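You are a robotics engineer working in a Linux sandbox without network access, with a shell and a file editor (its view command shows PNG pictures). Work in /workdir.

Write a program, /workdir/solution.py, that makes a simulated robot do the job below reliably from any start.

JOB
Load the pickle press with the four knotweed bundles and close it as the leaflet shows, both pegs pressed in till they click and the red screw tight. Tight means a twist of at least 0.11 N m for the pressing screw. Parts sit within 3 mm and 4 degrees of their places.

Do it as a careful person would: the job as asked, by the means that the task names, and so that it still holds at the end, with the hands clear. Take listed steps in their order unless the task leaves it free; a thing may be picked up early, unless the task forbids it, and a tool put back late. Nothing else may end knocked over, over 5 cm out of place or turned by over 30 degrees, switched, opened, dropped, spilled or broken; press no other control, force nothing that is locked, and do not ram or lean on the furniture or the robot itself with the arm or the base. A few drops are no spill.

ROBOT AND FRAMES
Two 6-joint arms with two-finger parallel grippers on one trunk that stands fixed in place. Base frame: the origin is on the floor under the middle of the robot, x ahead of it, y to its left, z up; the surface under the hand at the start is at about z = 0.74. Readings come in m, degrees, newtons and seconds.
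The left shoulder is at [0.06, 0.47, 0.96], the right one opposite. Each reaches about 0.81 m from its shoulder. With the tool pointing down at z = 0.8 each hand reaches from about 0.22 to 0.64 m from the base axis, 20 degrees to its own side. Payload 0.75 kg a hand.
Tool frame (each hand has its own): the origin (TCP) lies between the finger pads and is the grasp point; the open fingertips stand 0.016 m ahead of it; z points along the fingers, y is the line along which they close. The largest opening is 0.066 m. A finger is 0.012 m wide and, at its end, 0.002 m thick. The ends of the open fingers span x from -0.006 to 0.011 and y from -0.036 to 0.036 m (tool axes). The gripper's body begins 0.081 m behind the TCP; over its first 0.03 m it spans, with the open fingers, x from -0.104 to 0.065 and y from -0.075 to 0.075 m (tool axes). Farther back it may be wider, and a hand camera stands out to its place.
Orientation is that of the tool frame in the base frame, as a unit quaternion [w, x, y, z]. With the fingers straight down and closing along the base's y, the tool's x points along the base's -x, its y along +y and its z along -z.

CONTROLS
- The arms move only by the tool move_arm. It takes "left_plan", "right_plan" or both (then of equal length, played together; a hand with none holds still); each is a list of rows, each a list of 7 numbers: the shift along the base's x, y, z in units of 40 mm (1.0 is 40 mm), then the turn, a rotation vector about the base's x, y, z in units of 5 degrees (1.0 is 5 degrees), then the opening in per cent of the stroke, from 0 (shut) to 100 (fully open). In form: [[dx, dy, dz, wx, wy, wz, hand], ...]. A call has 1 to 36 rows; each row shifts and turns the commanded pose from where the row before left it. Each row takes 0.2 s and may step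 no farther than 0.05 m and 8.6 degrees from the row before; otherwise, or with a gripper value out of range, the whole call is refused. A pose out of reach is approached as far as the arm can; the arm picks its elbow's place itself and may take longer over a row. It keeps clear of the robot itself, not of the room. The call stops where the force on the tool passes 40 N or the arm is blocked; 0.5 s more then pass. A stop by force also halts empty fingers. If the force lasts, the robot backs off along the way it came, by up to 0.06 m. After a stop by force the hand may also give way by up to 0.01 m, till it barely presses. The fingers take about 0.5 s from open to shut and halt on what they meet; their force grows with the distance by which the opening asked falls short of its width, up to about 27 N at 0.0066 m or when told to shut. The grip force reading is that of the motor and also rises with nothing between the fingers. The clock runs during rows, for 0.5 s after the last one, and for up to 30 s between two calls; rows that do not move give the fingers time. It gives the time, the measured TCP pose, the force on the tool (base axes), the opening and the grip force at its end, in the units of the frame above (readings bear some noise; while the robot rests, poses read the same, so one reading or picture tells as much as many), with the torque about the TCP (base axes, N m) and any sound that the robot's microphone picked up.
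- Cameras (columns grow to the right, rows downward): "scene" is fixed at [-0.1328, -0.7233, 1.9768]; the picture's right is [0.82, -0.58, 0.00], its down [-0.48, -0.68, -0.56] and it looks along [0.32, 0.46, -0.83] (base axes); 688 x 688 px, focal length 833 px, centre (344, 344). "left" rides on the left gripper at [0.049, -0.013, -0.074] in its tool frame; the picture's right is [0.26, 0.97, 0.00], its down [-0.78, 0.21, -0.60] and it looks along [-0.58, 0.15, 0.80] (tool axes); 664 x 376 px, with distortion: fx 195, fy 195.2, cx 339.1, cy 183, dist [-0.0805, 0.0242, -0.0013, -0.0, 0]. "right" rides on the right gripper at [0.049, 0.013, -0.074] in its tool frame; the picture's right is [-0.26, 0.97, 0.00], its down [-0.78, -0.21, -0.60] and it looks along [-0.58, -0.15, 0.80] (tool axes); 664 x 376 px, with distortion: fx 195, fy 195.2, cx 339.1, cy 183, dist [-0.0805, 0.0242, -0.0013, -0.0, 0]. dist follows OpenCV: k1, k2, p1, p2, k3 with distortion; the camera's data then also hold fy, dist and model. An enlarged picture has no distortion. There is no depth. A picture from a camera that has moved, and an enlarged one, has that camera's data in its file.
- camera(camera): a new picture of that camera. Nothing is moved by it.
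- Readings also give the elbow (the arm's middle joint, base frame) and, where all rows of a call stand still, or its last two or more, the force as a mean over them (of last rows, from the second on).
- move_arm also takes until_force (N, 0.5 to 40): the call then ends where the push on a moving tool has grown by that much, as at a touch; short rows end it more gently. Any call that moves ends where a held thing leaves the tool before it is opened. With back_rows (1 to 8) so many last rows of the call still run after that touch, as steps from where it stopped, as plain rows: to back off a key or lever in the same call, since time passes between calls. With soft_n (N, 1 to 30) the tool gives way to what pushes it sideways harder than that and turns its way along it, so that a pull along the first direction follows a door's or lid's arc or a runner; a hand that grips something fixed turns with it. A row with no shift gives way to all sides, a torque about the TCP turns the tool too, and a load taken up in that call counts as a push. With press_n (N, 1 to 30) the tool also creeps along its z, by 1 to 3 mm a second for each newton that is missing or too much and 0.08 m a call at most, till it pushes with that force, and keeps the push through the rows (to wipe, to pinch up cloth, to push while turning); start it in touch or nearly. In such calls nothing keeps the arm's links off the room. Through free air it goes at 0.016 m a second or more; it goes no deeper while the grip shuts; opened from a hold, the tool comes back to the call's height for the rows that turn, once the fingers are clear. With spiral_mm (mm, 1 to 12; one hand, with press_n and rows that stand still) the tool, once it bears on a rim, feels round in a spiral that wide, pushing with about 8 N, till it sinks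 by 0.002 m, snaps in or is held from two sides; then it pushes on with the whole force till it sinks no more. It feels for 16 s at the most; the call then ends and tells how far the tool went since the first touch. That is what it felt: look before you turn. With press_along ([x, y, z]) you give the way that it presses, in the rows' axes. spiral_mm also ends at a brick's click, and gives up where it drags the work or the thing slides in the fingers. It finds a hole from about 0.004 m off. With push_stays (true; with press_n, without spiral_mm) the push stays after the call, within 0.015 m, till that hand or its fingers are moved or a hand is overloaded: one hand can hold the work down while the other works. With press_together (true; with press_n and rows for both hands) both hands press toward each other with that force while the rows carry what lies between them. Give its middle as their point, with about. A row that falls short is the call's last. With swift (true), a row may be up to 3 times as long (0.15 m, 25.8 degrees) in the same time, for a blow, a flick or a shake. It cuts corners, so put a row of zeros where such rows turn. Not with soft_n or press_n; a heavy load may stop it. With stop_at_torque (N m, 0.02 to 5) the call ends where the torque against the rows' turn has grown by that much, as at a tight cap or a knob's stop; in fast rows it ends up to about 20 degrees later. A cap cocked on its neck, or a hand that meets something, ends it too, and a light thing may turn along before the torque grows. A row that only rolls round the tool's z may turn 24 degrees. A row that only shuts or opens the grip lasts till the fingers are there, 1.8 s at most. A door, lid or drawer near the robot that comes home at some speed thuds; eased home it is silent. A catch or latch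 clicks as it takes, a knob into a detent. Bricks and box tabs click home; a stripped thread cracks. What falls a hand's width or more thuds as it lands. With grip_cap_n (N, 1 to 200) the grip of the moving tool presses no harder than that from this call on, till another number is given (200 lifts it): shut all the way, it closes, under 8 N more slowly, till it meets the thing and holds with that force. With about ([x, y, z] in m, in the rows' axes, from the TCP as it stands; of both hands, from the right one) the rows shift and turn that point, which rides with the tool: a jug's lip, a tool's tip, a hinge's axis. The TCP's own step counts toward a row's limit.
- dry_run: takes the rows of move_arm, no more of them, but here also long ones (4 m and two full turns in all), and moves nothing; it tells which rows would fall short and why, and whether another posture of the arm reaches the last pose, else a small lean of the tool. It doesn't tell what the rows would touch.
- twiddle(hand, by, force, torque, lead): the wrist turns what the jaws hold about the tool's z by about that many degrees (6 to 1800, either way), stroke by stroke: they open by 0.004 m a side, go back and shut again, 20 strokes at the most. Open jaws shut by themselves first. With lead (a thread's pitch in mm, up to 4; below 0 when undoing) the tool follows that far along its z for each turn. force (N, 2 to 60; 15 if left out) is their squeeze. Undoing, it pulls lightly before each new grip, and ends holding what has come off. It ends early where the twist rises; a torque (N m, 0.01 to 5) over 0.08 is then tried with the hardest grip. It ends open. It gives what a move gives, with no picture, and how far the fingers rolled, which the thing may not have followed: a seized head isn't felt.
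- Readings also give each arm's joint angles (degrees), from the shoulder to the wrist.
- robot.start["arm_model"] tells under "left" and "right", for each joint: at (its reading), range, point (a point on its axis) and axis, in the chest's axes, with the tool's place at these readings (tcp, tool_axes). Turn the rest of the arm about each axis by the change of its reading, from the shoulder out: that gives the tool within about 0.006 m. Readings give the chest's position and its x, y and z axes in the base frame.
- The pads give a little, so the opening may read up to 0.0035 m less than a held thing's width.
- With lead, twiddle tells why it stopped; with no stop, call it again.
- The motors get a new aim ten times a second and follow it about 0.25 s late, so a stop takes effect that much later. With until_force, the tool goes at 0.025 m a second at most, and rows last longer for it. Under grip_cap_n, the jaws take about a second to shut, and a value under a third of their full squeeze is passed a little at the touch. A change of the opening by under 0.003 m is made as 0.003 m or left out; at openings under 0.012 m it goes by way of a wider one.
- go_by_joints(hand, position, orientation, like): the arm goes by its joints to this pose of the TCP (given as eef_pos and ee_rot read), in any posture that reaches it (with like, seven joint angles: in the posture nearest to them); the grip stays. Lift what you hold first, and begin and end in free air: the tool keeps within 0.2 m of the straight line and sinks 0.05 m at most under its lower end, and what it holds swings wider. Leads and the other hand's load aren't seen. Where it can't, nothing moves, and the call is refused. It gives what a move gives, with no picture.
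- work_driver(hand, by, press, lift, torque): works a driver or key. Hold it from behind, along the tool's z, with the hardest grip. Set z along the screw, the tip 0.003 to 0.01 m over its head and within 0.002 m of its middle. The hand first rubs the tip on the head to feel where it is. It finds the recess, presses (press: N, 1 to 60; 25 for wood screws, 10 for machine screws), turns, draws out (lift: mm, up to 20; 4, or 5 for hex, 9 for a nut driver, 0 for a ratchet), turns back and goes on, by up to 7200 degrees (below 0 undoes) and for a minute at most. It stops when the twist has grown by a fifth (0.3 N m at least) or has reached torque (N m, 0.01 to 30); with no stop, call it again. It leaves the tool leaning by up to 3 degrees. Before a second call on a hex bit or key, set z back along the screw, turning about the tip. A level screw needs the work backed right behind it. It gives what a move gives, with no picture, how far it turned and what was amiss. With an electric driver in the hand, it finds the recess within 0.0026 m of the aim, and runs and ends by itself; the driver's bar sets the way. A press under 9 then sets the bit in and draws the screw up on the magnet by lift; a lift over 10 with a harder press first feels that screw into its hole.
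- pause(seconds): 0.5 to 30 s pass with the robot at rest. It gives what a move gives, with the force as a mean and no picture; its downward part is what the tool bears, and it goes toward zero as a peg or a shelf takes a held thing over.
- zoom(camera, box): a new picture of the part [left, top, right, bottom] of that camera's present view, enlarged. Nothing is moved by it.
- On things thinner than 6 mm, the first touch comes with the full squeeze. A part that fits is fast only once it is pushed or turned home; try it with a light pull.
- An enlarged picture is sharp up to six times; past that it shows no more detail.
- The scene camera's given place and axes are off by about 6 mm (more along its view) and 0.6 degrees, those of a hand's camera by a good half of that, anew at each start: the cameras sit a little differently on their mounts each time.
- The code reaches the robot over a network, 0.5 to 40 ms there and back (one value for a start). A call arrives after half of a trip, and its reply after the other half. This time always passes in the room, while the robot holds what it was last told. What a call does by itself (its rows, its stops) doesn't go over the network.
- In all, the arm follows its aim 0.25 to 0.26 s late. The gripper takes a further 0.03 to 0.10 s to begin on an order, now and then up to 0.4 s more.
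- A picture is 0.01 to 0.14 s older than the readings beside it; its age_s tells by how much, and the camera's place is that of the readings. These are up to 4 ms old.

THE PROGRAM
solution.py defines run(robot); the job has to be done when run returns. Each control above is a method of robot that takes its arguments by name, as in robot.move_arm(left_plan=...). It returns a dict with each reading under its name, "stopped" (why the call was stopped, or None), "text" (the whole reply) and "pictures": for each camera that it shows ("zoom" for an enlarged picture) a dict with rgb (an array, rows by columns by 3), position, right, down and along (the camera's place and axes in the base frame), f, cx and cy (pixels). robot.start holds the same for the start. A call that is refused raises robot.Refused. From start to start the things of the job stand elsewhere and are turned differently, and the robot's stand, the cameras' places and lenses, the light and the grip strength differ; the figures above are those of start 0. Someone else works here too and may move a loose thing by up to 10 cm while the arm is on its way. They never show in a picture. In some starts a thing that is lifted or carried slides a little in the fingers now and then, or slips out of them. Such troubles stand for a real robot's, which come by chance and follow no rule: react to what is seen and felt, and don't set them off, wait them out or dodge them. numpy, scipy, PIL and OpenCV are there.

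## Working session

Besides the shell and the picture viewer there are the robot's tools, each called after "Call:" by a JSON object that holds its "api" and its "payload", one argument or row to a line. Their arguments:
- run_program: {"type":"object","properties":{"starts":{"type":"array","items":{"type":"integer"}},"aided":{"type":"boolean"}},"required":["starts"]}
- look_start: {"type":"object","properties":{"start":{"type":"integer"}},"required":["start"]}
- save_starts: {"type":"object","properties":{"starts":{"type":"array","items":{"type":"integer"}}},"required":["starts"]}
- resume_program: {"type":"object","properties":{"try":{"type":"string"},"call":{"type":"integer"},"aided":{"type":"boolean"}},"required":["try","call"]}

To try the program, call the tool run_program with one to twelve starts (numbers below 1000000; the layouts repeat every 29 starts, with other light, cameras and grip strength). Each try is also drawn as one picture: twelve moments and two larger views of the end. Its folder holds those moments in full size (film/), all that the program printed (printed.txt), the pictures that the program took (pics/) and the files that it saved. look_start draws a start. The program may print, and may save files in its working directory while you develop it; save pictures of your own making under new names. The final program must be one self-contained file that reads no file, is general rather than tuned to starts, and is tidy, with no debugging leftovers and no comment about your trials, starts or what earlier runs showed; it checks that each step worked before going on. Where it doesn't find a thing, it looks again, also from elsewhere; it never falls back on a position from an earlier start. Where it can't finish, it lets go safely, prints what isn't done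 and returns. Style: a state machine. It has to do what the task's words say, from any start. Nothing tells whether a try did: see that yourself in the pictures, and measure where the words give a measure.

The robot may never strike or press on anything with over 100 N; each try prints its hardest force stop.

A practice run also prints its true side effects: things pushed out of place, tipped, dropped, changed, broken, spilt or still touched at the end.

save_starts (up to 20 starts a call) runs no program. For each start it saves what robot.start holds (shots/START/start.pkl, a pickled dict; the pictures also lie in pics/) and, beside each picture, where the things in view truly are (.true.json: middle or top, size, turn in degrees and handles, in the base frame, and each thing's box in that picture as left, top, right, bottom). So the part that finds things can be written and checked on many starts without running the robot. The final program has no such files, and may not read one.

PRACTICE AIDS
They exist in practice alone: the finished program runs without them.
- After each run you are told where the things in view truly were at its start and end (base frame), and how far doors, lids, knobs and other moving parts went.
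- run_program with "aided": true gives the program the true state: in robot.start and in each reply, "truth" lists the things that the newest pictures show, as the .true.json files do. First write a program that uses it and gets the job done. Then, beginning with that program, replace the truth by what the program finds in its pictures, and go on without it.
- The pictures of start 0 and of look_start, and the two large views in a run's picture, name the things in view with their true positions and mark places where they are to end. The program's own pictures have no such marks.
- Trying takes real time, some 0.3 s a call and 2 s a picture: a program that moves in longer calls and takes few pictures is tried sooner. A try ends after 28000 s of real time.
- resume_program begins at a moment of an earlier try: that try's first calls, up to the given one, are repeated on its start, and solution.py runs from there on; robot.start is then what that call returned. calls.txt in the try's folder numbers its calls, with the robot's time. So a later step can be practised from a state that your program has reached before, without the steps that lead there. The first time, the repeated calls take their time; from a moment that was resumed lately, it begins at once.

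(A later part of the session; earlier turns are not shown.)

```bash
cd /workdir; cat src/g_planner.py src/h_skills.py
```

```text
# ---------------------------------------------------------------- grasps and ways

DOWN = spin(Y, 180)


class Grasp:
    """A way to hold a shape: the tool's pose in the shape's frame, the width held and the opening to come with.

    The fingers pinch at spot (mm), back mm from their tips. They start out pointing down on the resting shape
    and closing along y; yaw turns them, roll tips them sideways and lean swings them about their closing line.
    cost tells how ill the grasp suits fitting the thing into the press.
    """

    def __init__(self, spot, back, width, opening, yaw=0, lean=0, roll=0, cost=0.0, rest=np.eye(4)):
        self.tool = (pose(rest[:3, :3].T) @ shift(*spot) @ spin(UP, yaw) @ DOWN @ spin(X, roll) @ spin(Y, lean)
                     @ shift(-2.6, 0, back - 16))
        self.width, self.opening, self.cost = width * MM, opening * MM, cost
        self.yaw, self.lean, self.roll = yaw, lean, roll


def flat_grasps(spot, back, width, opening, yaws):
    return [Grasp(spot, back, width, opening, yaw, lean) for yaw in yaws for lean in range(-45, 46, 9)]


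def knob_grasps(height, width):
    """On a round knob. With the fingers closing lengthwise the camera sees both ends of the tub."""
    return [Grasp((0, 0, height), 6, width, width + 18, yaw, lean, cost=1.5 * np.cos(np.radians(yaw)) ** 2)
            for yaw in range(0, 360, 30) for lean in range(-45, 46, 9)]


def bundle_grasps():
    """Across the middle, tipped sideways onto the flats; or upright, in the middle or off it."""
    grasps = []
    for yaw in (90, -90):
        for lean in range(-48, 49, 8):
            grasps += [Grasp((0, 0, 0), 5.5, 28.4, 35, yaw, lean, roll) for roll in (-23, 23)]
            grasps += [Grasp((0, y, 0), 5.5, 30, 42, yaw, lean) for y in (-31, 0, 31)]
    return grasps


def lying_grasps(spot, back, width, opening, yaw, leans=range(-48, 49, 8), rolls=(0,), fitting=False):
    """On a lying peg or screw, both ways round. One for fitting leans over the head and has the camera on the stem."""
    return [Grasp(spot, back, width, opening, yaw + flip, lean * way, roll, rest=PEG.rest,
                  cost=((lean - 38) / 20) ** 2 if fitting and way == 1 and lean >= 16 else np.inf)
            for flip, way in ((0, 1), (180, -1)) for lean in leans for roll in rolls]


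GRASPS = {
    TUB: [grasp for y in (-52, 52) for grasp in flat_grasps((0, y, 58), 12, 4, 26, (0, 180))],
    GRID: flat_grasps((0, 0, 19), 8, 12, 32, (90, -90)),
    PLATE: knob_grasps(14.5, 28),
    LID: knob_grasps(19.5, 38),
    BUNDLE: bundle_grasps(),
    PEG: (lying_grasps((0, -1.5, 0), 4, 20, 33, -90, rolls=(-18, 0, 18), fitting=True)
          + lying_grasps((0, 7.9, 0), 4, 30.8, 43, 0)
          + lying_grasps((0, 16, 0), 3.5, 8.9, 19, -90, range(-48, 1, 8))),
    SCREW: (lying_grasps((0, -0.6, 0), 5, 56, 66, -90, fitting=True)
            + lying_grasps((0, 15.3, 0), 5, 48.6, 62, 0)
            + lying_grasps((0, 24, 0), 5, 14.4, 27, -90, range(-48, 17, 8))
            + lying_grasps((21.5, -0.6, 0), 5, 15.8, 29, 0, range(0, 49, 8))
            + lying_grasps((-21.5, -0.6, 0), 5, 15.8, 29, 180, range(0, 49, 8))),
}
RELEASE = 4 * MM
HAND_POINTS = np.vstack([lattice(piece, 22 * MM) for piece in HAND_BODY])
BODY_MARGIN = 5 * MM


@lru_cache(maxsize=64)
def finger_points(opening):
    pieces = [piece.reshape(2, 2, 2, 3).swapaxes(0, 2) for piece in fingers(opening, (0, 24))]
    coarse = [piece.reshape(2, 2, 2, 3) for piece in fingers(opening, (24, 56))] + finger_roots(opening)
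    return np.vstack([lattice(piece, 6 * MM) for piece in pieces] + [lattice(piece, 12 * MM) for piece in coarse])


def stalk_distance(at, points):
    """Distance from points to a bundle."""
    local = apply(inverse(at), points.reshape(-1, 3)).reshape(points.shape)
    across = np.max([abs(local[..., 0] * np.cos(a) + local[..., 2] * np.sin(a))
                     for a in np.radians((30, 90, 150))], axis=0)
    return np.maximum(np.maximum(across - 13.7 * MM, norm(local[..., ::2]) - 15 * MM), abs(local[..., 1]) - 45 * MM)


class Room:
    """What the hands have to keep clear of: the table and some shapes at their poses."""

    def __init__(self, obstacles):
        self.obstacles = obstacles

    def distance(self, points):
        """The least distance of each set of points (the last but one axis) from anything."""
        nearest = points[..., 2] - TABLE
        for shape, at in self.obstacles:
            close = norm(points - at[:3, 3]) < shape.radius + 0.04
            if close.any():
                found = (stalk_distance(at, points[close]) if shape is BUNDLE
                         else box_distance(at, shape.boxes, points[close]))
                nearest[close] = np.minimum(nearest[close], found)
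        return nearest.min(-1)

    def clearance(self, tools, opening, load=np.zeros((0, 3))):
        """The least gap at each of some tool poses; load holds the points of a held thing in the tool frame."""
        points = np.vstack([finger_points(opening), load])
        return np.minimum(self.distance(apply(tools, points)), self.distance(apply(tools, HAND_POINTS)) - BODY_MARGIN)


def backed(tools, mm):
    return tools @ shift(z=-mm)


def raised(tools, mm):
    return moved(tools, UP * mm * MM)


def strain(hand, tools, lift=30):
    """How awkward some tool poses and the ways to them are for an arm; infinite where it cannot do them."""
    postures = hand.arm.postures(hand.as_read(np.stack([tools, backed(tools, 45), raised(tools, lift)])))
    slack = hand.arm.slack(postures).min(0)
    swing = np.nan_to_num(np.ptp(postures, axis=0).max(-1), nan=99)
    bend = np.nan_to_num(postures[..., 2].min(0))
    cost = (3 * np.exp(-np.maximum(slack, 0) / 8) + 8 * np.exp(-bend / 18)
            + (angle_between(tools[..., :3, 2], -UP) / 45) ** 2)
    return np.where((slack > 0) & (swing < 45), cost, np.inf)


def crowding(gaps):
    return np.where(gaps > -1.5 * MM, 2 * np.exp(-np.maximum(gaps, -2 * MM) / (2.5 * MM)), np.inf)


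def pick_cost(room, tool, grasp):
    return crowding(room.clearance(np.array([backed(tool, mm) for mm in (0, 10, 25)]), grasp.opening).min())


def place_cost(room, tool, grasp):
    held = room.clearance(np.array([raised(tool, mm) for mm in (0, 15, 35)]), grasp.width)
    freed = room.clearance(np.array([backed(tool, mm) for mm in (0, 12, 30)]), grasp.width + RELEASE)
    return crowding(min(held.min(), freed.min() + 1.5 * MM))


class Plan:
    """One hand takes a thing with a grasp and puts it at one of some goals, given by its index."""

    def __init__(self, hand, grasp, choice, cost):
        self.hand, self.grasp, self.choice, self.cost = hand, grasp, choice, cost


def cheapest(bounds, extra, limit=400):
    """The index with the least sum of a cheap bound and a dear extra cost, and that sum."""
    best, least = None, np.inf
    for flat in np.argsort(bounds, axis=None)[:limit]:
        index = np.unravel_index(flat, bounds.shape)
        if not bounds[index] < least - 0.1:
            break
        cost = bounds[index] + extra(*index)
        if cost < least:
            best, least = index, cost
    return best, least


class Planner:
    """Weighs the ways to move a shape about a room. Tables of costs have a row per hand and a column per grasp."""

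    def __init__(self, room, hands, grasps):
        self.room, self.hands, self.grasps = room, hands, grasps
        self.tools = np.array([grasp.tool for grasp in grasps])
        self.misfits = np.array([grasp.cost for grasp in grasps])

    def strains(self, poses, lift=30):
        return np.array([strain(hand, poses[..., None, :, :] @ self.tools, lift) for hand in self.hands])

    def pick_cost(self, at, g):
        return pick_cost(self.room, at @ self.tools[g], self.grasps[g])

    def place_cost(self, at, g):
        return place_cost(self.room, at @ self.tools[g], self.grasps[g])

    def takes(self, thing):
        """The costs of taking a thing from where it lies; grasps like those that missed it cost more."""
        costs = self.strains(thing.pose)
        for g in np.flatnonzero(np.isfinite(costs).any(0)):
            costs[:, g] += self.pick_cost(thing.pose, g)
        for hand, grasp in thing.misses:
            apart = np.array([gap(grasp.tool, tool) for tool in self.tools]) / [15 * MM, 25]
            costs[self.hands.index(hand)] += 0.5 + 2.5 * np.exp(-norm(apart) ** 2)
        return costs

    def puts(self, goals, lift, surcharges):
        """The least costs of putting it at one of the goals, and which goal that is."""
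        bounds = self.strains(goals, lift) + self.misfits + np.reshape(surcharges, (-1, 1))
        costs = np.full((len(self.hands), len(self.grasps)), np.inf)
        choices = np.zeros(costs.shape, int)
        crowded = lru_cache(maxsize=None)(lambda goal, g: self.place_cost(goals[goal], g))
        for h, g in np.ndindex(costs.shape):
            index, costs[h, g] = cheapest(bounds[h, :, g], lambda goal: crowded(goal, g))
            choices[h, g] = index[0] if index else 0
        return costs, choices

    def direct(self, takes, puts):
        costs = takes + puts[0]
        h, g = np.unravel_index(costs.argmin(), costs.shape)
        return Plan(self.hands[h], self.grasps[g], puts[1][h, g], costs[h, g])

    def relay(self, takes, puts, stages, stranded):
        """The plan to set the shape down at a stage from which it goes on best, or else at the least stranded cost."""
        strains, legs = self.strains(stages), {}
        bounds = (strains + takes[:, None]).min((0, 2)) + np.minimum((strains + puts[0][:, None]).min((0, 2)), stranded)

        def excess(s):
            legs[s], first = cheapest(strains[:, s] + takes, lambda _, g: self.place_cost(stages[s], g), 12)
            second = cheapest(strains[:, s] + puts[0], lambda _, g: self.pick_cost(stages[s], g), 12)[1]
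            return first + min(second, stranded[s]) - bounds[s]

        index, cost = cheapest(bounds, excess, 60)
        if index is None:
            return Plan(None, None, None, np.inf)
        h, g = legs[index[0]]
        return Plan(self.hands[h], self.grasps[g], index[0], cost)


def free_way(room, hand, target):
    """Postures that lead a hand to a target pose clear of everything, as low as that allows."""
    arm, load = hand.arm, hand.load_points()
    start, goal = arm.goal, arm.postures(hand.as_read(target))
    if arm.slack(goal) < -5:
        raise Setback(f"the {arm.side} arm cannot reach there")
    ends = arm.poses(np.array([start, goal]))
    opening = max(arm.width, arm.opening)
    gaps = room.clearance(np.array([hand.true(end) for end in ends]), opening, load)
    inward = unit((arm.shoulder - ends[:, :3, 3]) * [1, 1, 0])
    for lift, pull in [(None, 0)] + [(lift, pull) for lift in (0, 0.025, 0.05, 0.09, 0.15) for pull in (0, 0.06, 0.14)]:
        corners = [start, goal]
        if lift is not None:
            rise = ends[:, 2, 3].max() + lift - ends[:, 2, 3]
            corners[1:1] = arm.postures(moved(ends, rise[:, None] * UP + pull * inward))
            if arm.slack(np.array(corners[1:3])).min() < -5:
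                continue
        path = np.vstack([np.linspace(a, b, int((abs(b - a) * [3, 3, 2, 1, 1, 0.7]).max() / 7) + 2)
                          for a, b in zip(corners, corners[1:])])
        tools = arm.poses(path)
        needed = (gaps - 2 * MM + 0.25 * norm(tools[:, None, :3, 3] - ends[:, :3, 3])).min(1)
        needed = np.minimum(needed, 30 * MM if hand.load else 20 * MM)
        if (room.clearance(np.array([hand.true(tool) for tool in tools]), opening, load) >= needed).all():
            return corners[1:]
    raise Setback(f"the {arm.side} hand has no free way")


# ---------------------------------------------------------------- handling things

class Worker:
    """Finds, takes, carries and sets down the things on the table."""

    def __init__(self, robot, things):
        self.robot, self.things = robot, things
        self.hands = [Hand(robot, side) for side in ("left", "right")]
        self.scene = Camera(robot, "scene", camera_pose(robot.start["pictures"]["scene"]))
        self.eyes = Eyes([self.scene, *self.hands], things)
        self.map = self.eyes.map
        self.parked = set()
        self.fumbles = 0

    def other(self, hand):
        return self.hands[1 - self.hands.index(hand)]

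    def station(self):
        """The frame on the table midway between the boards, with its y towards the bundle board."""
        left, right = (next(thing.pose[:3, 3] for thing in self.things if thing.shape is shape) for shape in BOARDS)
        return pose(align(Y, (left - right) * [1, 1, 0]), np.r_[(left + right)[:2] / 2, TABLE])

    def room(self, *ignored):
        """The room for planning with both arms folded away, and without some things."""
        fixed = [(ROBOT_BODY, np.eye(4))]
        if all(thing.known for thing in self.things if thing.shape in BOARDS):
            fixed.append((NEXT_TABLE, self.station()))
        return Room(fixed + [(thing.shape, thing.pose) for thing in self.things
                             if thing.known and not isinstance(thing.root, Hand)
                             and thing not in ignored and thing.root not in ignored])

    def room_for(self, hand):
        """All that is in a hand's way just now."""
        other = self.other(hand)
        return Room(self.room().obstacles + other.obstacles(other.pose))

    def clearances(self, hand, tools, room=None):
        """The least gap that a hand and its load would have at some tool poses; minus infinity out of reach."""
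        gaps = np.full(len(tools), -np.inf)
        within = hand.arm.slack(hand.arm.postures(hand.as_read(tools))) > -3
        opening = max(hand.arm.width, hand.arm.opening)
        gaps[within] = (room or self.room_for(hand)).clearance(tools[within], opening, hand.load_points())
        return gaps

    # -- moving

    def check(self, hand, got_through=True):
        """Make sure after a move that it was not stopped and that the load is still there."""
        load = hand.load
        if load and hand.arm.width < max(0.9 * hand.grasp.width - 6 * MM, 0.5 * MM):
            self.map.forget(load)
            hand.load = None
            raise Setback(f"the {load.name} slipped out of the fingers")
        if not got_through:
            raise Setback(f"the {hand.name} arm was held back: {hand.arm.trouble}")

    def line(self, hand, target):
        self.check(hand, hand.arm.line(hand.as_read(target)))

    def settle(self, hand, start, target, **limits):
        self.check(hand, hand.arm.settle(hand.as_read(start), hand.as_read(target), **limits))

    def retreat(self, hand):
        """Draw a hand out from among things, upwards or backwards."""
        back, options = -hand.pose[:3, 2], []
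        for way in (UP, unit(UP + back), back):
            tools = np.array([moved(hand.pose, mm * MM * way) for mm in range(0, 121, 10)])
            gaps = np.minimum(self.clearances(hand, tools), 14 * MM)
            end = gaps.argmax()
            options.append((gaps[end] + 3 * np.minimum(gaps[:end + 1], MM).sum() - 3 * MM * (end + 1), end, tools[end]))
        _, end, target = max(options, key=lambda option: option[0])
        if end:
            self.line(hand, target)

    def travel(self, hand, target):
        self.parked.discard(hand)
        try:
            corners = free_way(self.room_for(hand), hand, target)
        except Setback:
            self.retreat(hand)
            corners = free_way(self.room_for(hand), hand, target)
        self.check(hand, hand.arm.follow(corners + corners[-1:] * 2))

    def park(self, hand):
        """Fold an arm back, off the table and out of the scene camera's way."""
        if hand not in self.parked:
            inward = -np.sign(hand.arm.shoulder[1])
            rest = moved(spin(UP, 80 * inward) @ DOWN, hand.arm.shoulder + [0.03, 0.23 * inward, 0.04])
            self.travel(hand, hand.true(rest))
            self.parked.add(hand)

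    # -- looking

    def look(self, hand, thing):
        """See a loose thing from where a hand is. If it is no longer in its place, look round for it."""
        if self.eyes.observe(hand, thing):
            return
        middle = thing.pose[:2, 3]
        self.map.forget(thing)
        self.eyes.search(hand, [thing], np.array([middle - 0.13, middle + 0.13]))
        raise Setback(f"the {thing.name} is not where it was")

    def face(self, hand, thing, near, toll=2.0):
        """Go to a free pose about a working pose from which a hand sees a thing well; toll weighs its distance."""
        across = unit(near[:3, 1] * [1, 1, 0])
        offsets = np.array([up * UP + side * across + ahead * np.cross(UP, across) for up in (0, 0.03, 0.07, 0.12)
                            for side in np.linspace(-0.1, 0.1, 5) for ahead in np.linspace(-0.12, 0.12, 7)])
        tools = np.array([moved(near, offset) for offset in offsets])
        free = self.clearances(hand, tools) > 6 * MM
        if not free.any():
            raise Setback(f"the {hand.name} hand has nowhere to look from")
        merits = self.eyes.shares(hand, tools[free], thing, thing.pose) - toll * norm(offsets[free])
        self.travel(hand, tools[free][merits.argmax()])

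    def posts(self, hand, point, room):
        """Free poses from which an empty hand's camera bears on a point, and how awkward each is."""
        bearing = np.degrees(np.arctan2(*(point - hand.arm.shoulder)[1::-1]))
        options = [(abs(swing) / 300 + abs(slope - 42) / 100 + distance / 500,
                    moved(spin(UP, bearing + swing) @ spin(Y, slope - 75) @ DOWN, point)
                    @ spin(Y, -15) @ shift(z=-distance - 74) @ spin(Y, 15) @ shift(-49, 0, 74))
                   for swing in range(-60, 61, 20) for slope in (30, 42, 54) for distance in (150, 190, 240)]
        costs, tools = (np.array(part) for part in zip(*options))
        hand.arm.opening = Arm.OPEN
        free = self.clearances(hand, tools, room) > 35 * MM
        return tools[free], costs[free]

    def find(self):
        """Look for all things whose places are not known: with the scene camera, then from the hands."""
        def missing():
            return [thing for thing in self.things if thing.local is None]

        if not missing():
            return
        free_hands = [hand for hand in self.hands if not hand.load]
        for hand in free_hands:
            self.park(hand)
        if self.eyes.search(self.scene, missing()):
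            return
        spots = [thing.last_seen[:2, 3] for thing in missing() if thing.last_seen is not None]
        if any(thing.shape is BUNDLE for thing in missing()):
            spots += [(0.55, 0.4), (0.36, 0.4), (0.42, 0.05), (0.55, -0.3), (0.36, -0.4)]
        else:
            spots += [(0.55, -0.3), (0.36, -0.4), (0.42, 0.05), (0.55, 0.4), (0.36, 0.4)]
        for spot in np.array(spots):
            hand = min(free_hands, key=lambda hand: abs(hand.arm.shoulder[1] - spot[1]))
            tools, costs = self.posts(hand, np.r_[spot, TABLE + 0.06], self.room_for(hand))
            if len(tools):
                self.travel(hand, tools[(costs - 3 * tools[:, 2, 3]).argmin()])
                area = np.clip([spot - 0.22, spot + 0.22], *WORK_AREA)
                if self.eyes.search(hand, missing(), area):
                    return
                self.park(hand)
        raise Setback("not found: " + ", ".join(thing.name for thing in missing()))

    # -- taking and letting go

    def take(self, plan, thing):
        """Pick a thing up as planned, and see how it lies in the fingers."""
        hand, grasp = plan.hand, plan.grasp

        def tool(back):
            return backed(thing.pose @ grasp.tool, back)

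        self.park(self.other(hand))
        self.retreat(hand)
        hand.arm.grip(grasp.opening)
        thing.misses.append((hand, grasp))
        self.face(hand, thing, tool(70), 1.5)
        self.look(hand, thing)
        self.travel(hand, tool(45))
        self.settle(hand, tool(45), tool(28), within=2 * MM, tries=2)
        self.look(hand, thing)
        self.settle(hand, tool(32), tool(18), within=MM, tries=4)
        self.line(hand, tool(0))
        if norm(hand.arm.lag()) > 4 * MM:
            self.line(hand, tool(45))
            self.map.loosen(thing, spread((4, 4, 1), (1, 1, 6)))
            raise Setback(f"the fingers met something on the way to the {thing.name}")
        self.eyes.observe(hand, thing)
        seen = inverse(hand.pose) @ thing.pose
        width = hand.arm.grip(0)
        if not -4.5 * MM < width - grasp.width < 4 * MM or width < 0.5 * MM:
            hand.arm.grip(grasp.opening)
            self.line(hand, tool(45))
            self.map.loosen(thing, spread((8, 8, 1), (2, 2, 10)))
            raise Setback(f"the fingers did not close on the {thing.name} as they should")
        thing.misses.pop()
        planned = inverse(grasp.tool)
        held = hand.pose @ nudged(planned, twist_to(planned, seen) * [1, 0, 1, 0, 1, 0])
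        play = 1.2 + 0.04 / thing.shape.radius
        self.map.enter(thing, held, spread((1, 0.5, 1), play, hand.pose), beside=hand, carrier=hand)
        hand.load, hand.grasp, self.fumbles = thing, grasp, 0
        self.line(hand, raised(hand.pose, 25))
        self.see_load(hand, hand)

    def see_load(self, camera, hand):
        """Measure how a hand's load lies in its fingers. Tells whether the camera could make it out."""
        self.map.loosen(hand.load, spread(0.15, 0.2))
        return self.eyes.observe(camera, hand.load)

    def lower(self, hand, target, heights, give=3.0):
        """Go down through some heights (mm) over a tool pose till something holds the hand up. Tells its height."""
        sag = min(-hand.arm.lag()[2], 0)
        for height in heights:
            self.line(hand, raised(target, height))
            if -hand.arm.lag()[2] - sag > give * MM:
                break
        return (hand.pose[2, 3] - target[2, 3]) / MM

    def let_go(self, hand, doubt):
        """Open the fingers and draw them back. The load stays on the map as a loose thing, with some doubt added."""
        thing, tool = hand.load, hand.pose
        self.map.enter(thing, thing.pose, doubt, beside=thing)
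        hand.load = None
        hand.arm.grip(hand.grasp.width + RELEASE)
        self.line(hand, backed(tool, 45))

    def stages(self, thing, xs=range(-130, 121, 42), ys=range(-480, 481, 48), step=30):
        """Poses in which a thing would lie flat and free on the table or a board."""
        shape, station, found = thing.shape, self.station(), []
        for x in xs:
            for y in ys:
                for yaw in range(0, shape.period, step):
                    at = station @ shift(x, y) @ spin(UP, yaw) @ shape.rest
                    outline = apply(at, grown(shape.skin, 10 * MM))
                    heights = self.eyes.support(outline)
                    if np.ptp(heights) == 0 and apply(inverse(station), outline)[:, 0].min() > -0.17:
                        found.append(moved(at, UP * (heights[0] - TABLE)))
        found = np.reshape(found, (-1, 4, 4))
        tops = apply(found, shape.skin)
        tops[..., 2] = BOARD_TOP + 18 * MM
        found = found[self.room(thing).distance(tops) > 17 * MM]
        return np.vstack([found, found @ spin(UP, 180)]) if shape.period == 180 else found

    def set_down(self, hand, goal):
        """Lay the load down at a free place."""
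        thing = hand.load

        def tool(height):
            return raised(goal @ inverse(thing.local), height)

        self.park(self.other(hand))
        self.travel(hand, tool(32))
        self.see_load(hand, hand)
        self.settle(hand, tool(32), tool(18), within=2 * MM, tries=2)
        self.see_load(hand, hand)
        self.lower(hand, tool(0), (8, 4, 0, -3, -6, -9, -12))
        self.let_go(hand, spread((3, 3, 2), (2, 2, 4)))

    def onward(self, hand, goals, lift, surcharges=0):
        """The plan for putting a load, as it now lies in the fingers, at one of some goals."""
        hand.grasp = copy(hand.grasp)
        hand.grasp.tool = inverse(hand.load.local)
        planner = Planner(self.room(), [hand], [hand.grasp])
        planner.misfits[:] = 0
        return planner.direct(0, planner.puts(goals, lift, surcharges))

    def put_aside(self, hand):
        """Set a load down near the middle of the table."""
        stages = self.stages(hand.load)
        plan = self.onward(hand, stages, 32, 8 * norm(stages[:, :2, 3] - self.station()[:2, 3]))
        if np.isinf(plan.cost):
            raise Setback(f"there is no place to put the {hand.load.name} down")
        self.set_down(hand, stages[plan.choice])

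    def fetch(self, thing, goals, lift, surcharges=0):
        """Get a thing into a hand that can put it at one of some goals, by way of the table if need be."""
        for hand in self.hands:
            if hand.load is thing and self.fumbles < 3:
                self.see_load(hand, hand)
                plan = self.onward(hand, goals, lift, surcharges)
                if plan.cost < 12:
                    return plan
            if hand.load:
                self.put_aside(hand)
        for _ in range(3):
            planner = Planner(self.room(thing), self.hands, GRASPS[thing.shape])
            takes, puts = planner.takes(thing), planner.puts(goals, lift, surcharges)
            plan = planner.direct(takes, puts)
            if plan.cost < 9:
                break
            stages = self.stages(thing)
            relay = planner.relay(takes, puts, stages, 30 + 50 * norm(stages[:, :2, 3] - goals[0, :2, 3]))
            if not relay.cost + 1 < plan.cost:
                break
            self.take(relay, thing)
            self.set_down(relay.hand, stages[relay.choice])
            plan.cost = np.inf
        if np.isinf(plan.cost):
            self.map.forget(thing)
            raise Setback(f"no hand can bring the {thing.name} to its place")
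        self.take(plan, thing)
        return plan
```

```bash
cd /workdir; cat src/i_job.py
```

```text
# ---------------------------------------------------------------- the job

class Seat:
    """A place in the tub's frame (mm), with the poses in which a part may be brought there.

    entry: how far over the seat the part first meets the press; drops: heights from which it may be let fall
    """

    def __init__(self, x, z, entry, yaws=(0, 180), drops=(0,)):
        self.at, self.entry = shift(x, 0, z), entry
        self.poses = np.array([shift(x, 0, z + drop) @ spin(UP, yaw) for drop in drops for yaw in yaws])
        self.surcharges = 0.12 * np.repeat(drops, len(yaws))


ALL_ROUND = range(0, 360, 15)
GRID_SEAT = Seat(0, 4, 62)
BUNDLE_SEATS = [Seat(x, 21.7, 58, drops=(3, 6, 9, 14)) for x in (60.5, -60.5, 23, -23)]
PLATE_SEAT = Seat(0, 35.4, 31)
RIM_SEAT = Seat(0, 60.5, 5.5)
PEG_SEATS = [Seat(x, 78, 15.8, ALL_ROUND) for x in (LUG, -LUG)]
SCREW_SEAT = Seat(0, 108.5, 17.6, ALL_ROUND)
WING_GRASPS = [Grasp((0, 0, 0.6), 7, 56, 66, yaw) for yaw in (90, -90)]
FINGERTIP_GRASPS = [Grasp((0, 0, 7.5), 0, 0, 0, yaw, lean) for yaw in range(0, 360, 30) for lean in (-24, -12, 0, 12, 24)]
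THREAD_PITCH = 4 * MM
TIGHT = 0.17


class State(Enum):
    SURVEY = "find the parts"
    TUB = "stand the tub within easy reach"
    GRID = "put the grid into the tub"
    BUNDLES = "lay the four bundles on the grid"
    PLATE = "put the plate on the bundles"
    LID = "put the lid on"
    PEGS = "press both pegs in till they click"
    SCREW = "put the screw into the lid"
    TIGHTEN = "tighten the screw"
    CLEAR = "take the hands away"
    DONE = "nothing"


class PressJob(Worker):
    """Each state's handler does one piece of work and returns the next state, or raises a Setback.

    A part counts as fitted once it has the tub as its carrier.
    """

    PATIENCE = 16

    def __init__(self, robot):
        self.tub, self.lid = Thing("tub", TUB), Thing("lid", LID)
        self.grid, self.plate, self.screw = Thing("grid", GRID), Thing("plate", PLATE), Thing("screw", SCREW)
        self.bundles = [Thing("bundle", BUNDLE) for _ in BUNDLE_SEATS]
        self.pegs = [Thing("peg", PEG) for _ in PEG_SEATS]
        super().__init__(robot, [
            Thing("leaflet", LEAFLET), Thing("bundle board", BUNDLE_BOARD), Thing("press board", PRESS_BOARD),
            self.tub, self.lid, self.grid, self.plate, self.screw, *self.bundles, *self.pegs])
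        self.calibrated, self.clicked = set(), set()
        self.handlers = {
            State.SURVEY: self.survey, State.TUB: self.place_tub, State.GRID: self.fit_grid,
            State.BUNDLES: self.fit_bundle, State.PLATE: self.fit_plate, State.LID: self.fit_lid,
            State.PEGS: self.fit_peg, State.SCREW: self.fit_screw, State.TIGHTEN: self.tighten,
            State.CLEAR: self.clear}

    def run(self):
        state, setbacks = State.SURVEY, 0
        while state is not State.DONE and setbacks < self.PATIENCE:
            try:
                if setbacks:
                    self.recover()
                if state not in (State.SURVEY, State.CLEAR):
                    self.find()
                state, setbacks = self.handlers[state](), 0
            except (Setback, self.robot.Refused, np.linalg.LinAlgError) as trouble:
                print(f"Trying to {state.value}: {trouble}")
                setbacks += 1
        if state is State.DONE:
            print("The press is loaded and closed, both pegs have clicked and the screw is tight.")
        else:
            self.give_up(state)

    def recover(self):
        """Get clear after a setback, in which the tub may have been nudged."""
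        self.fumbles += 1
        if self.tub.known and self.tub.carrier is None:
            self.map.loosen(self.tub, spread((4, 4, 0), (0, 0, 2.5)))
        for hand in self.hands:
            if hand not in self.parked:
                with suppress(Setback):
                    self.retreat(hand)

    def give_up(self, state):
        for hand in self.hands:
            for _ in range(3):
                with suppress(Setback, self.robot.Refused):
                    if hand.load:
                        self.put_aside(hand)
                    self.park(hand)
        states = list(State)
        print("Not done: " + "; ".join(left.value for left in states[states.index(state):-2]))

    # -- steps common to all parts

    def loose(self, things):
        """Those things that are not fitted yet; if one of them is in a hand or in the tub, just that one."""
        things = [thing for thing in things if thing.carrier is not self.tub]
        return [thing for thing in things if thing.carrier
                or (abs(self.in_tub(thing)[:2, 3]) < [0.11, 0.054]).all()][:1] or things

    def in_tub(self, thing):
        return inverse(self.tub.pose) @ thing.pose

    def vacant(self, seats, things):
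        return [seat for seat in seats
                if not any(thing.carrier is self.tub and gap(thing.local, seat.at)[0] < 12 * MM for thing in things)]

    def easiest(self, things, seat):
        """The thing that is most easily brought to a seat."""
        def cost(thing):
            planner = Planner(self.room(thing), self.hands, GRASPS[thing.shape])
            takes = planner.takes(thing)
            return min(planner.direct(takes, puts).cost, 12 + takes.min())

        if len(things) == 1:
            return things[0]
        puts = Planner(self.room(), self.hands, GRASPS[things[0].shape]).puts(
            self.tub.pose @ seat.poses, seat.entry + 25, seat.surcharges)
        return min(things, key=cost)

    def over(self, hand, goal, height):
        """The tool pose that holds the load some mm over a pose in the tub's frame."""
        return raised(self.tub.pose @ goal @ inverse(hand.load.local), height)

    def post_watcher(self, hand, tool):
        """Bring the other hand to where it sees the tub, and the load with the tool at a pose. Returns that hand."""
        watcher, at = self.other(hand), tool @ hand.load.local
        obstacles = hand.obstacles(tool)
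        tools, costs = self.posts(watcher, at[:3, 3], Room(self.room_for(watcher).obstacles + obstacles))
        if len(tools) == 0:
            self.park(watcher)
            return None
        rays = unit(at[:3, 3] - (tools @ watcher.mount)[:, :3, 3])
        merits = (self.eyes.shares(watcher, tools, hand.load, at, obstacles[:-1])
                  + 0.4 * self.eyes.shares(watcher, tools, self.tub, self.tub.pose)
                  + np.minimum(norm(np.cross(rays, unit(at[:3, 3] - (tool @ hand.mount)[:3, 3]))), 0.85)
                  + 0.4 * np.minimum(abs(rays @ tool[:3, 1]), 0.5))
        self.travel(watcher, tools[(merits - costs).argmax()])
        self.look(watcher, self.tub)
        return watcher

    def sight(self, hand, watcher, hole=None):
        """Measure the load against the tub, or against a hole in it, with both hands' cameras."""
        cameras = [camera for camera in (watcher, hand) if camera]
        if hole is not None:
            there = [self.eyes.pinpoint(camera, self.tub, apply(self.tub.pose, hole)) for camera in cameras]
        else:
            there = [hand.load is self.lid or self.eyes.observe(camera, self.tub) for camera in cameras]
        if not any(there):
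            raise Setback("the tub is not to be seen")
        if not any([self.see_load(camera, hand) for camera in cameras]):
            raise Setback(f"the {hand.load.name} is not to be made out in the fingers")

    def hover(self, hand, watcher, goal, height, tolerance, hole=None):
        """Hold the load lined up (within a tolerance, mm) some mm over a pose in the tub's frame."""
        thing = hand.load
        marks = thing.shape.bounds if hole is None else np.array([thing.shape.points[:, 2].min() * UP, 0 * UP])
        for attempt in range(7):
            level = height + (0 if attempt else 9)
            self.settle(hand, self.over(hand, goal, level + 14), self.over(hand, goal, level), tries=min(2 + attempt, 4))
            self.sight(hand, watcher, hole)
            distance, angle = gap(inverse(hand.grasp.tool), thing.local)
            if distance > 5 * MM or angle > 7:
                self.fumbles -= 1
                raise Setback(f"the {thing.name} has slid in the fingers")
            misses = (apply(self.in_tub(thing), marks) - apply(goal, marks)) / MM - height * UP
            if attempt and abs(misses * [1, 1, 0.3]).max() < tolerance * (0.85 + 0.15 * attempt):
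                return
        raise Setback(f"the {thing.name} could not be lined up")

    def bring(self, thing, seat, margin, tolerance, hole=None):
        """Fetch a thing and hold it a margin (mm) short of entering at its seat.

        Returns the hand, the watching hand if there is one, and the pose aimed at in the tub's frame.
        """
        plan = self.fetch(thing, self.tub.pose @ seat.poses, seat.entry + 25, seat.surcharges)
        hand, goal = plan.hand, seat.poses[plan.choice]
        height = seat.entry + margin - (goal[2, 3] - seat.at[2, 3]) / MM
        watcher = self.post_watcher(hand, self.over(hand, goal, height))
        if thing is not self.lid or not watcher:
            self.face(hand, self.tub, self.over(hand, goal, height + 20))
            self.look(hand, self.tub)
        self.travel(hand, self.over(hand, goal, height + 25))
        self.hover(hand, watcher, goal, height, tolerance, hole)
        return hand, watcher, goal

    def enter_tub(self, hand, watcher, goal, heights):
        """Lower the load into the tub, and see that it has gone in level."""
        thing = hand.load
        if self.lower(hand, self.over(hand, goal, 0), heights) > heights[-1] + 4:
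            raise Setback(f"the {thing.name} caught on the tub")
        self.see_load(hand, hand)
        if angle_between(self.in_tub(thing)[:3, 2], UP) > 5:
            raise Setback(f"the {thing.name} is askew")

    def review(self, thing, cameras, seat, within, doubt):
        """Look at a part that was let go at its seat, and count it as fitted if it is within (mm, degrees) of it."""
        local = self.in_tub(thing)
        flat = moved(spin(UP, yaw_of(local)), np.r_[local[:2, 3], seat.at[2, 3]])
        self.map.enter(thing, self.tub.pose @ flat, doubt, beside=self.tub, carrier=self.tub)
        seen = False
        for camera in filter(None, cameras):
            self.map.loosen(self.tub, spread((0.7, 0.7, 0), (0, 0, 0.4)))
            seen |= self.eyes.observe(camera, self.tub) and self.eyes.observe(camera, thing)
        distance, angle = min((gap(thing.local, seat.at @ spin(UP, yaw)) for yaw in (0, 180)), key=lambda off: off[1])
        if not seen or distance > within[0] * MM or angle > within[1]:
            self.map.enter(thing, thing.pose, spread(1, 1), beside=thing)
            raise Setback(f"the {thing.name} does not sit in its place")

    def fit_flat(self, thing, seat):
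        """Put the grid or the plate into the tub, down to where it rests."""
        hand, watcher, goal = self.bring(thing, seat, 7, 1.1)
        self.enter_tub(hand, watcher, goal, (seat.entry, seat.entry - 6, seat.entry - 14))
        heights = [height for height in (34, 20, 10, 4, 0, -3, -6) if height < seat.entry - 14]
        if abs(self.lower(hand, self.over(hand, goal, 0), heights)) > 4:
            raise Setback(f"the {thing.name} did not come to rest at its height")
        self.let_go(hand, spread(0, 0))
        self.face(hand, thing, hand.pose)
        self.review(thing, [hand], seat, (4.5, 4), spread((1.5, 1.5, 0.7), (0.7, 0.7, 1)))

    # -- states

    def survey(self):
        for hand in self.hands:
            if hand not in self.calibrated:
                if not hand.calibrate() and self.fumbles < 4:
                    self.line(hand, moved(hand.pose, 0.025 * X))
                    raise Setback(f"the {hand.name} camera could not make out its fingers")
                self.calibrated.add(hand)
        self.find()
        return State.TUB

    def efforts(self, sites):
        """How awkward the rest of the job would be with the tub at each of some sites."""
        home = pose(at=TABLE * UP)
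        steps = [(self.grid, GRID_SEAT), *zip(self.bundles, BUNDLE_SEATS), (self.plate, PLATE_SEAT),
                 (self.lid, RIM_SEAT), *zip(self.pegs, PEG_SEATS), (self.screw, SCREW_SEAT)]
        wings = np.array([SCREW_SEAT.at @ spin(UP, yaw) @ WING_GRASPS[0].tool for yaw in (0, 120, 240)])
        total = np.minimum(2 * np.min([strain(hand, sites[:, None] @ wings, 50) for hand in self.hands], (0, 2)), 60)
        for thing, seat in steps:
            planner = Planner(Room([(TUB, home)]), self.hands, GRASPS[thing.shape])
            takes = np.minimum(Planner(self.room(thing), self.hands, planner.grasps).takes(thing), 8)
            goals = seat.poses[-2:] if len(seat.poses) < 12 else seat.poses[::2]
            fits = np.array([planner.misfits[g] + planner.place_cost(home @ goals[0], g) if np.isfinite(misfit)
                             else np.inf for g, misfit in enumerate(planner.misfits)])
            usable = np.isfinite(fits)
            tools = sites[:, None, None] @ goals[:, None] @ planner.tools[usable]
            costs = [strain(hand, tools, seat.entry + 25) + (fits + take)[usable] for hand, take in zip(self.hands, takes)]
            total += np.minimum(np.min(costs, (0, 2, 3)), 30)
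        return total

    def place_tub(self):
        tub = self.tub
        sites = self.stages(tub, range(-110, 81, 27), range(-90, 91, 30), 20)
        sites = sites[:len(sites) // 2]
        efforts = self.efforts(np.vstack([tub.pose[None], sites]))
        extra = efforts - efforts.min()
        if tub.carrier is None and extra[0] < 6:
            return State.GRID
        sites = np.vstack([sites, sites @ spin(UP, 180)])
        plan = self.fetch(tub, sites, 32, np.tile(extra[1:], 2))
        self.set_down(plan.hand, sites[plan.choice])
        self.face(plan.hand, tub, plan.hand.pose)
        self.look(plan.hand, tub)
        return State.GRID

    def fit_grid(self):
        self.fit_flat(self.grid, GRID_SEAT)
        return State.BUNDLES

    def fit_bundle(self):
        seats, bundles = self.vacant(BUNDLE_SEATS, self.bundles), self.loose(self.bundles)
        if not seats:
            return State.PLATE
        seat = seats[0]
        if bundles[0].carrier is None and len(bundles) == 1:
            x = self.in_tub(bundles[0])[0, 3]
            seat = min(seats, key=lambda seat: abs(seat.at[0, 3] - x)) if abs(x) < 0.08 else seat
        bundle = self.easiest(bundles, seat)
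        hand, watcher, goal = self.bring(bundle, seat, 7, 1.2)
        self.enter_tub(hand, watcher, goal, (40, 24, 12, 5))
        self.settle(hand, self.over(hand, goal, 10), self.over(hand, goal, 0.5), within=0.8 * MM, tries=4)
        self.let_go(hand, spread(0, 0))
        self.face(hand, bundle, hand.pose)
        self.review(bundle, [hand, watcher], seat, (2.8, 3.8), spread((1.5, 1.5, 0.5), (0.7, 0.7, 1.5)))
        return State.BUNDLES

    def fit_plate(self):
        self.fit_flat(self.plate, PLATE_SEAT)
        return State.LID

    def lid_is_down(self):
        """Whether all of the lid's lip has sunk into the tub."""
        corners = apply(self.in_tub(self.lid), block(79, 49, (0, 0)))
        return corners[:, 2].max() < RIM_SEAT.at[2, 3] + 2.7 * MM

    def fit_lid(self):
        tub, lid = self.tub, self.lid
        hand, watcher, goal = self.bring(lid, RIM_SEAT, 10, 1.3)
        self.line(hand, self.over(hand, goal, 5))
        for _ in range(3):
            hand.arm.feel(-hand.local[2, :3], 8, 4)
            self.check(hand)
            self.map.loosen(lid, spread(0.5, 1))
            self.sight(hand, watcher)
            if self.lid_is_down():
                break
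        else:
            self.map.loosen(tub, spread((7, 7, 0), (0, 0, 3)))
            self.line(hand, raised(hand.pose, 30))
            self.travel(hand, moved(hand.pose, 0.13 * unit((hand.arm.shoulder - hand.pose[:3, 3]) * [1, 1, 0])))
            raise Setback("the lid did not sink into the tub")
        self.let_go(hand, spread(1, 0.7))
        seen = [self.eyes.observe(camera, lid) for camera in (watcher, hand) if camera]
        if not (any(seen) and self.lid_is_down()):
            raise Setback("the lid does not sit in its place")
        level = moved(spin(UP, yaw_of(lid.pose @ inverse(goal))), np.r_[lid.pose[:2, 3], tub.pose[2, 3]])
        self.map.enter(tub, level, spread((1, 1, 1.5), 0.7), beside=lid)
        tub.shape = LIDDED_TUB
        self.things.remove(lid)
        return State.PEGS

    def plug(self, thing, seat):
        """Bring a peg or the screw to its hole and put its tip in. Returns what bring does."""
        hole = seat.at[:3, 3] + (seat.entry * MM + thing.shape.points[:, 2].min()) * UP
        hand, watcher, goal = self.bring(thing, seat, 5, 0.7, hole)
        for _ in range(3):
            heights = seat.entry - np.array([0, 3, 6, 9])
            if self.lower(hand, self.over(hand, goal, 0), heights) < seat.entry - 3.5:
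                return hand, watcher, goal
            self.hover(hand, watcher, goal, seat.entry + 5, 0.7, hole)
        raise Setback(f"the {thing.name} did not find its hole")

    def push_till_click(self, hand, target, start):
        """Push down from a height (mm) over a tool pose, harder and harder. Tells whether a click was heard."""
        hand.arm.heard = ""
        for height in np.arange(start, -20, -3.0):
            self.line(hand, raised(target, height))
            if "snap" in hand.arm.heard or "click" in hand.arm.heard or hand.arm.lag()[2] < -17 * MM:
                break
        hand.arm.resync()
        return "snap" in hand.arm.heard or "click" in hand.arm.heard

    def stand_in_hole(self, thing, seat, hand, watcher):
        """Let go of a peg or the screw in its hole, and see that it stands there."""
        self.let_go(hand, spread(0, 0))
        local = self.in_tub(thing)
        upright = moved(spin(UP, yaw_of(local)), np.r_[seat.at[:2, 3], local[2, 3]])
        self.map.enter(thing, self.tub.pose @ upright, spread((0.7, 0.7, 2.5), 2.5), beside=self.tub, carrier=self.tub)
        self.map.loosen(self.tub, spread((3, 3, 0), (0, 0, 2)))
        seen = [self.eyes.observe(camera, self.tub) and self.eyes.observe(camera, thing)
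                for camera in (watcher, hand) if camera]
        return any(seen) and gap(thing.local, seat.at)[0] < 12 * MM

    def press_peg(self, peg):
        """Press a peg that stands in its hole home with the fingertips."""
        planner = Planner(self.room(peg), self.hands, FINGERTIP_GRASPS)
        costs = planner.takes(peg)
        if np.isinf(costs.min()):
            raise Setback("no hand can press on the peg")
        h, g = np.unravel_index(costs.argmin(), costs.shape)
        hand, tips = self.hands[h], planner.tools[g]
        self.park(self.other(hand))
        self.face(hand, self.tub, raised(peg.pose @ tips, 50))
        self.look(hand, self.tub)
        hand.arm.grip(2 * MM)
        self.travel(hand, raised(peg.pose @ tips, 26))
        self.look(hand, self.tub)
        self.settle(hand, raised(peg.pose @ tips, 24), raised(peg.pose @ tips, 10))
        clicked = self.push_till_click(hand, peg.pose @ tips, 0)
        depth = (peg.pose @ tips)[2, 3] - hand.pose[2, 3]
        self.line(hand, raised(hand.pose, 45))
        peg.local = moved(peg.local, -depth * UP)
        self.map.loosen(peg, spread((0.5, 0.5, 2), 1))
        self.map.loosen(self.tub, spread((3, 3, 0), (0, 0, 2)))
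        self.look(hand, self.tub)
        if not clicked and not (self.eyes.observe(hand, peg) and peg.local[2, 3] < PEG_SEATS[0].at[2, 3] + 2 * MM):
            raise Setback("the peg did not click")
        self.clicked.add(peg)

    def fit_peg(self):
        standing = [peg for peg in self.pegs if peg.carrier is self.tub and peg not in self.clicked]
        seats = self.vacant(PEG_SEATS, self.pegs)
        if standing:
            self.press_peg(standing[0])
        elif seats:
            peg = self.easiest(self.loose(self.pegs), seats[0])
            hand, watcher, goal = self.plug(peg, seats[0])
            if self.push_till_click(hand, self.over(hand, goal, 0), seats[0].entry - 12):
                self.clicked.add(peg)
            if not self.stand_in_hole(peg, seats[0], hand, watcher) and peg not in self.clicked:
                self.map.forget(peg)
                raise Setback("the peg does not stand in its hole")
        return State.PEGS if standing or seats else State.SCREW

    def fit_screw(self):
        hand, watcher, goal = self.plug(self.screw, SCREW_SEAT)
        if self.lower(hand, self.over(hand, goal, 0), (5, 2, -1, -4, -7), give=4) > 5:
            raise Setback("the screw stuck in its hole")
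        hand.arm.resync()
        if not self.stand_in_hole(self.screw, SCREW_SEAT, hand, watcher):
            self.map.forget(self.screw)
            raise Setback("the screw does not stand in its hole")
        return State.TIGHTEN

    def screw_axis(self):
        return self.tub.pose @ moved(spin(UP, yaw_of(self.screw.local)), self.screw.local[2, 3] * UP)

    def tighten(self):
        """Turn the screw by its wings, half a turn at a time, till it holds against the twist."""
        tub, screw = self.tub, self.screw
        options = [(strain(hand, self.screw_axis() @ grasp.tool, 50), hand, grasp.tool) for hand in self.hands
                   for grasp in WING_GRASPS
                   if -166 < hand.arm.postures(hand.as_read(self.screw_axis() @ grasp.tool))[5] < 16]
        if not options:
            raise Setback("no hand reaches the screw from above")
        _, hand, wings = min(options, key=lambda option: option[0])
        arm = hand.arm
        self.park(self.other(hand))
        self.retreat(hand)
        arm.grip(Arm.OPEN)
        self.face(hand, tub, raised(self.screw_axis() @ wings, 50))
        self.look(hand, tub)
        self.travel(hand, raised(self.screw_axis() @ wings, 42))
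        self.look(hand, tub)
        self.map.loosen(screw, spread((0.3, 0.3, 1), (0.5, 0.5, 3)))
        if not self.eyes.observe(hand, screw):
            raise Setback("the screw is not to be made out")
        self.settle(hand, raised(self.screw_axis() @ wings, 36), raised(self.screw_axis() @ wings, 21))
        push = 2 * MM
        for _ in range(14):
            self.line(hand, self.screw_axis() @ wings)
            if abs(arm.grip(0) - 55.5 * MM) > 3 * MM:
                arm.grip(Arm.OPEN)
                raise Setback("the fingers did not close on the screw's wings")
            start, before = arm.posture[5], tub.pose
            held = inverse(hand.pose) @ screw.pose
            degrees = min(180, 140 - start)
            tight = arm.twist(arm.commanded @ shift(x=2.6), degrees, THREAD_PITCH * degrees / 360 + push, TIGHT)
            at = hand.pose @ held
            arm.grip(Arm.OPEN)
            self.map.loosen(tub, spread((2, 2, 0), (0, 0, 5)))
            self.look(hand, tub)
            along = (yaw_of(before) - yaw_of(tub.pose) + 180) % 360 - 180
            sunk = THREAD_PITCH * (arm.posture[5] - start - along) / 360
            screw.local = moved(spin(UP, yaw_of(inverse(tub.pose) @ at)), (screw.local[2, 3] - sunk) * UP)
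            self.map.loosen(screw, spread((0.3, 0.3, 1), (0.5, 0.5, 2)))
            self.eyes.observe(hand, screw)
            if tight and screw.local[2, 3] < SCREW_SEAT.at[2, 3] - 7 * MM:
                self.line(hand, raised(hand.pose, 45))
                return State.CLEAR
            push = min(push + 4 * MM * (along > 5), 10 * MM)
            wings = wings if arm.posture[5] < 16 else spin(UP, 180) @ wings
            self.check(hand, arm.follow([arm.postures(hand.as_read(raised(self.screw_axis() @ wings, 3)))]))
        raise Setback("the screw does not get tight")

    def clear(self):
        for hand in self.hands:
            self.park(hand)
        return State.DONE


def run(robot):
    PressJob(robot).run()
```

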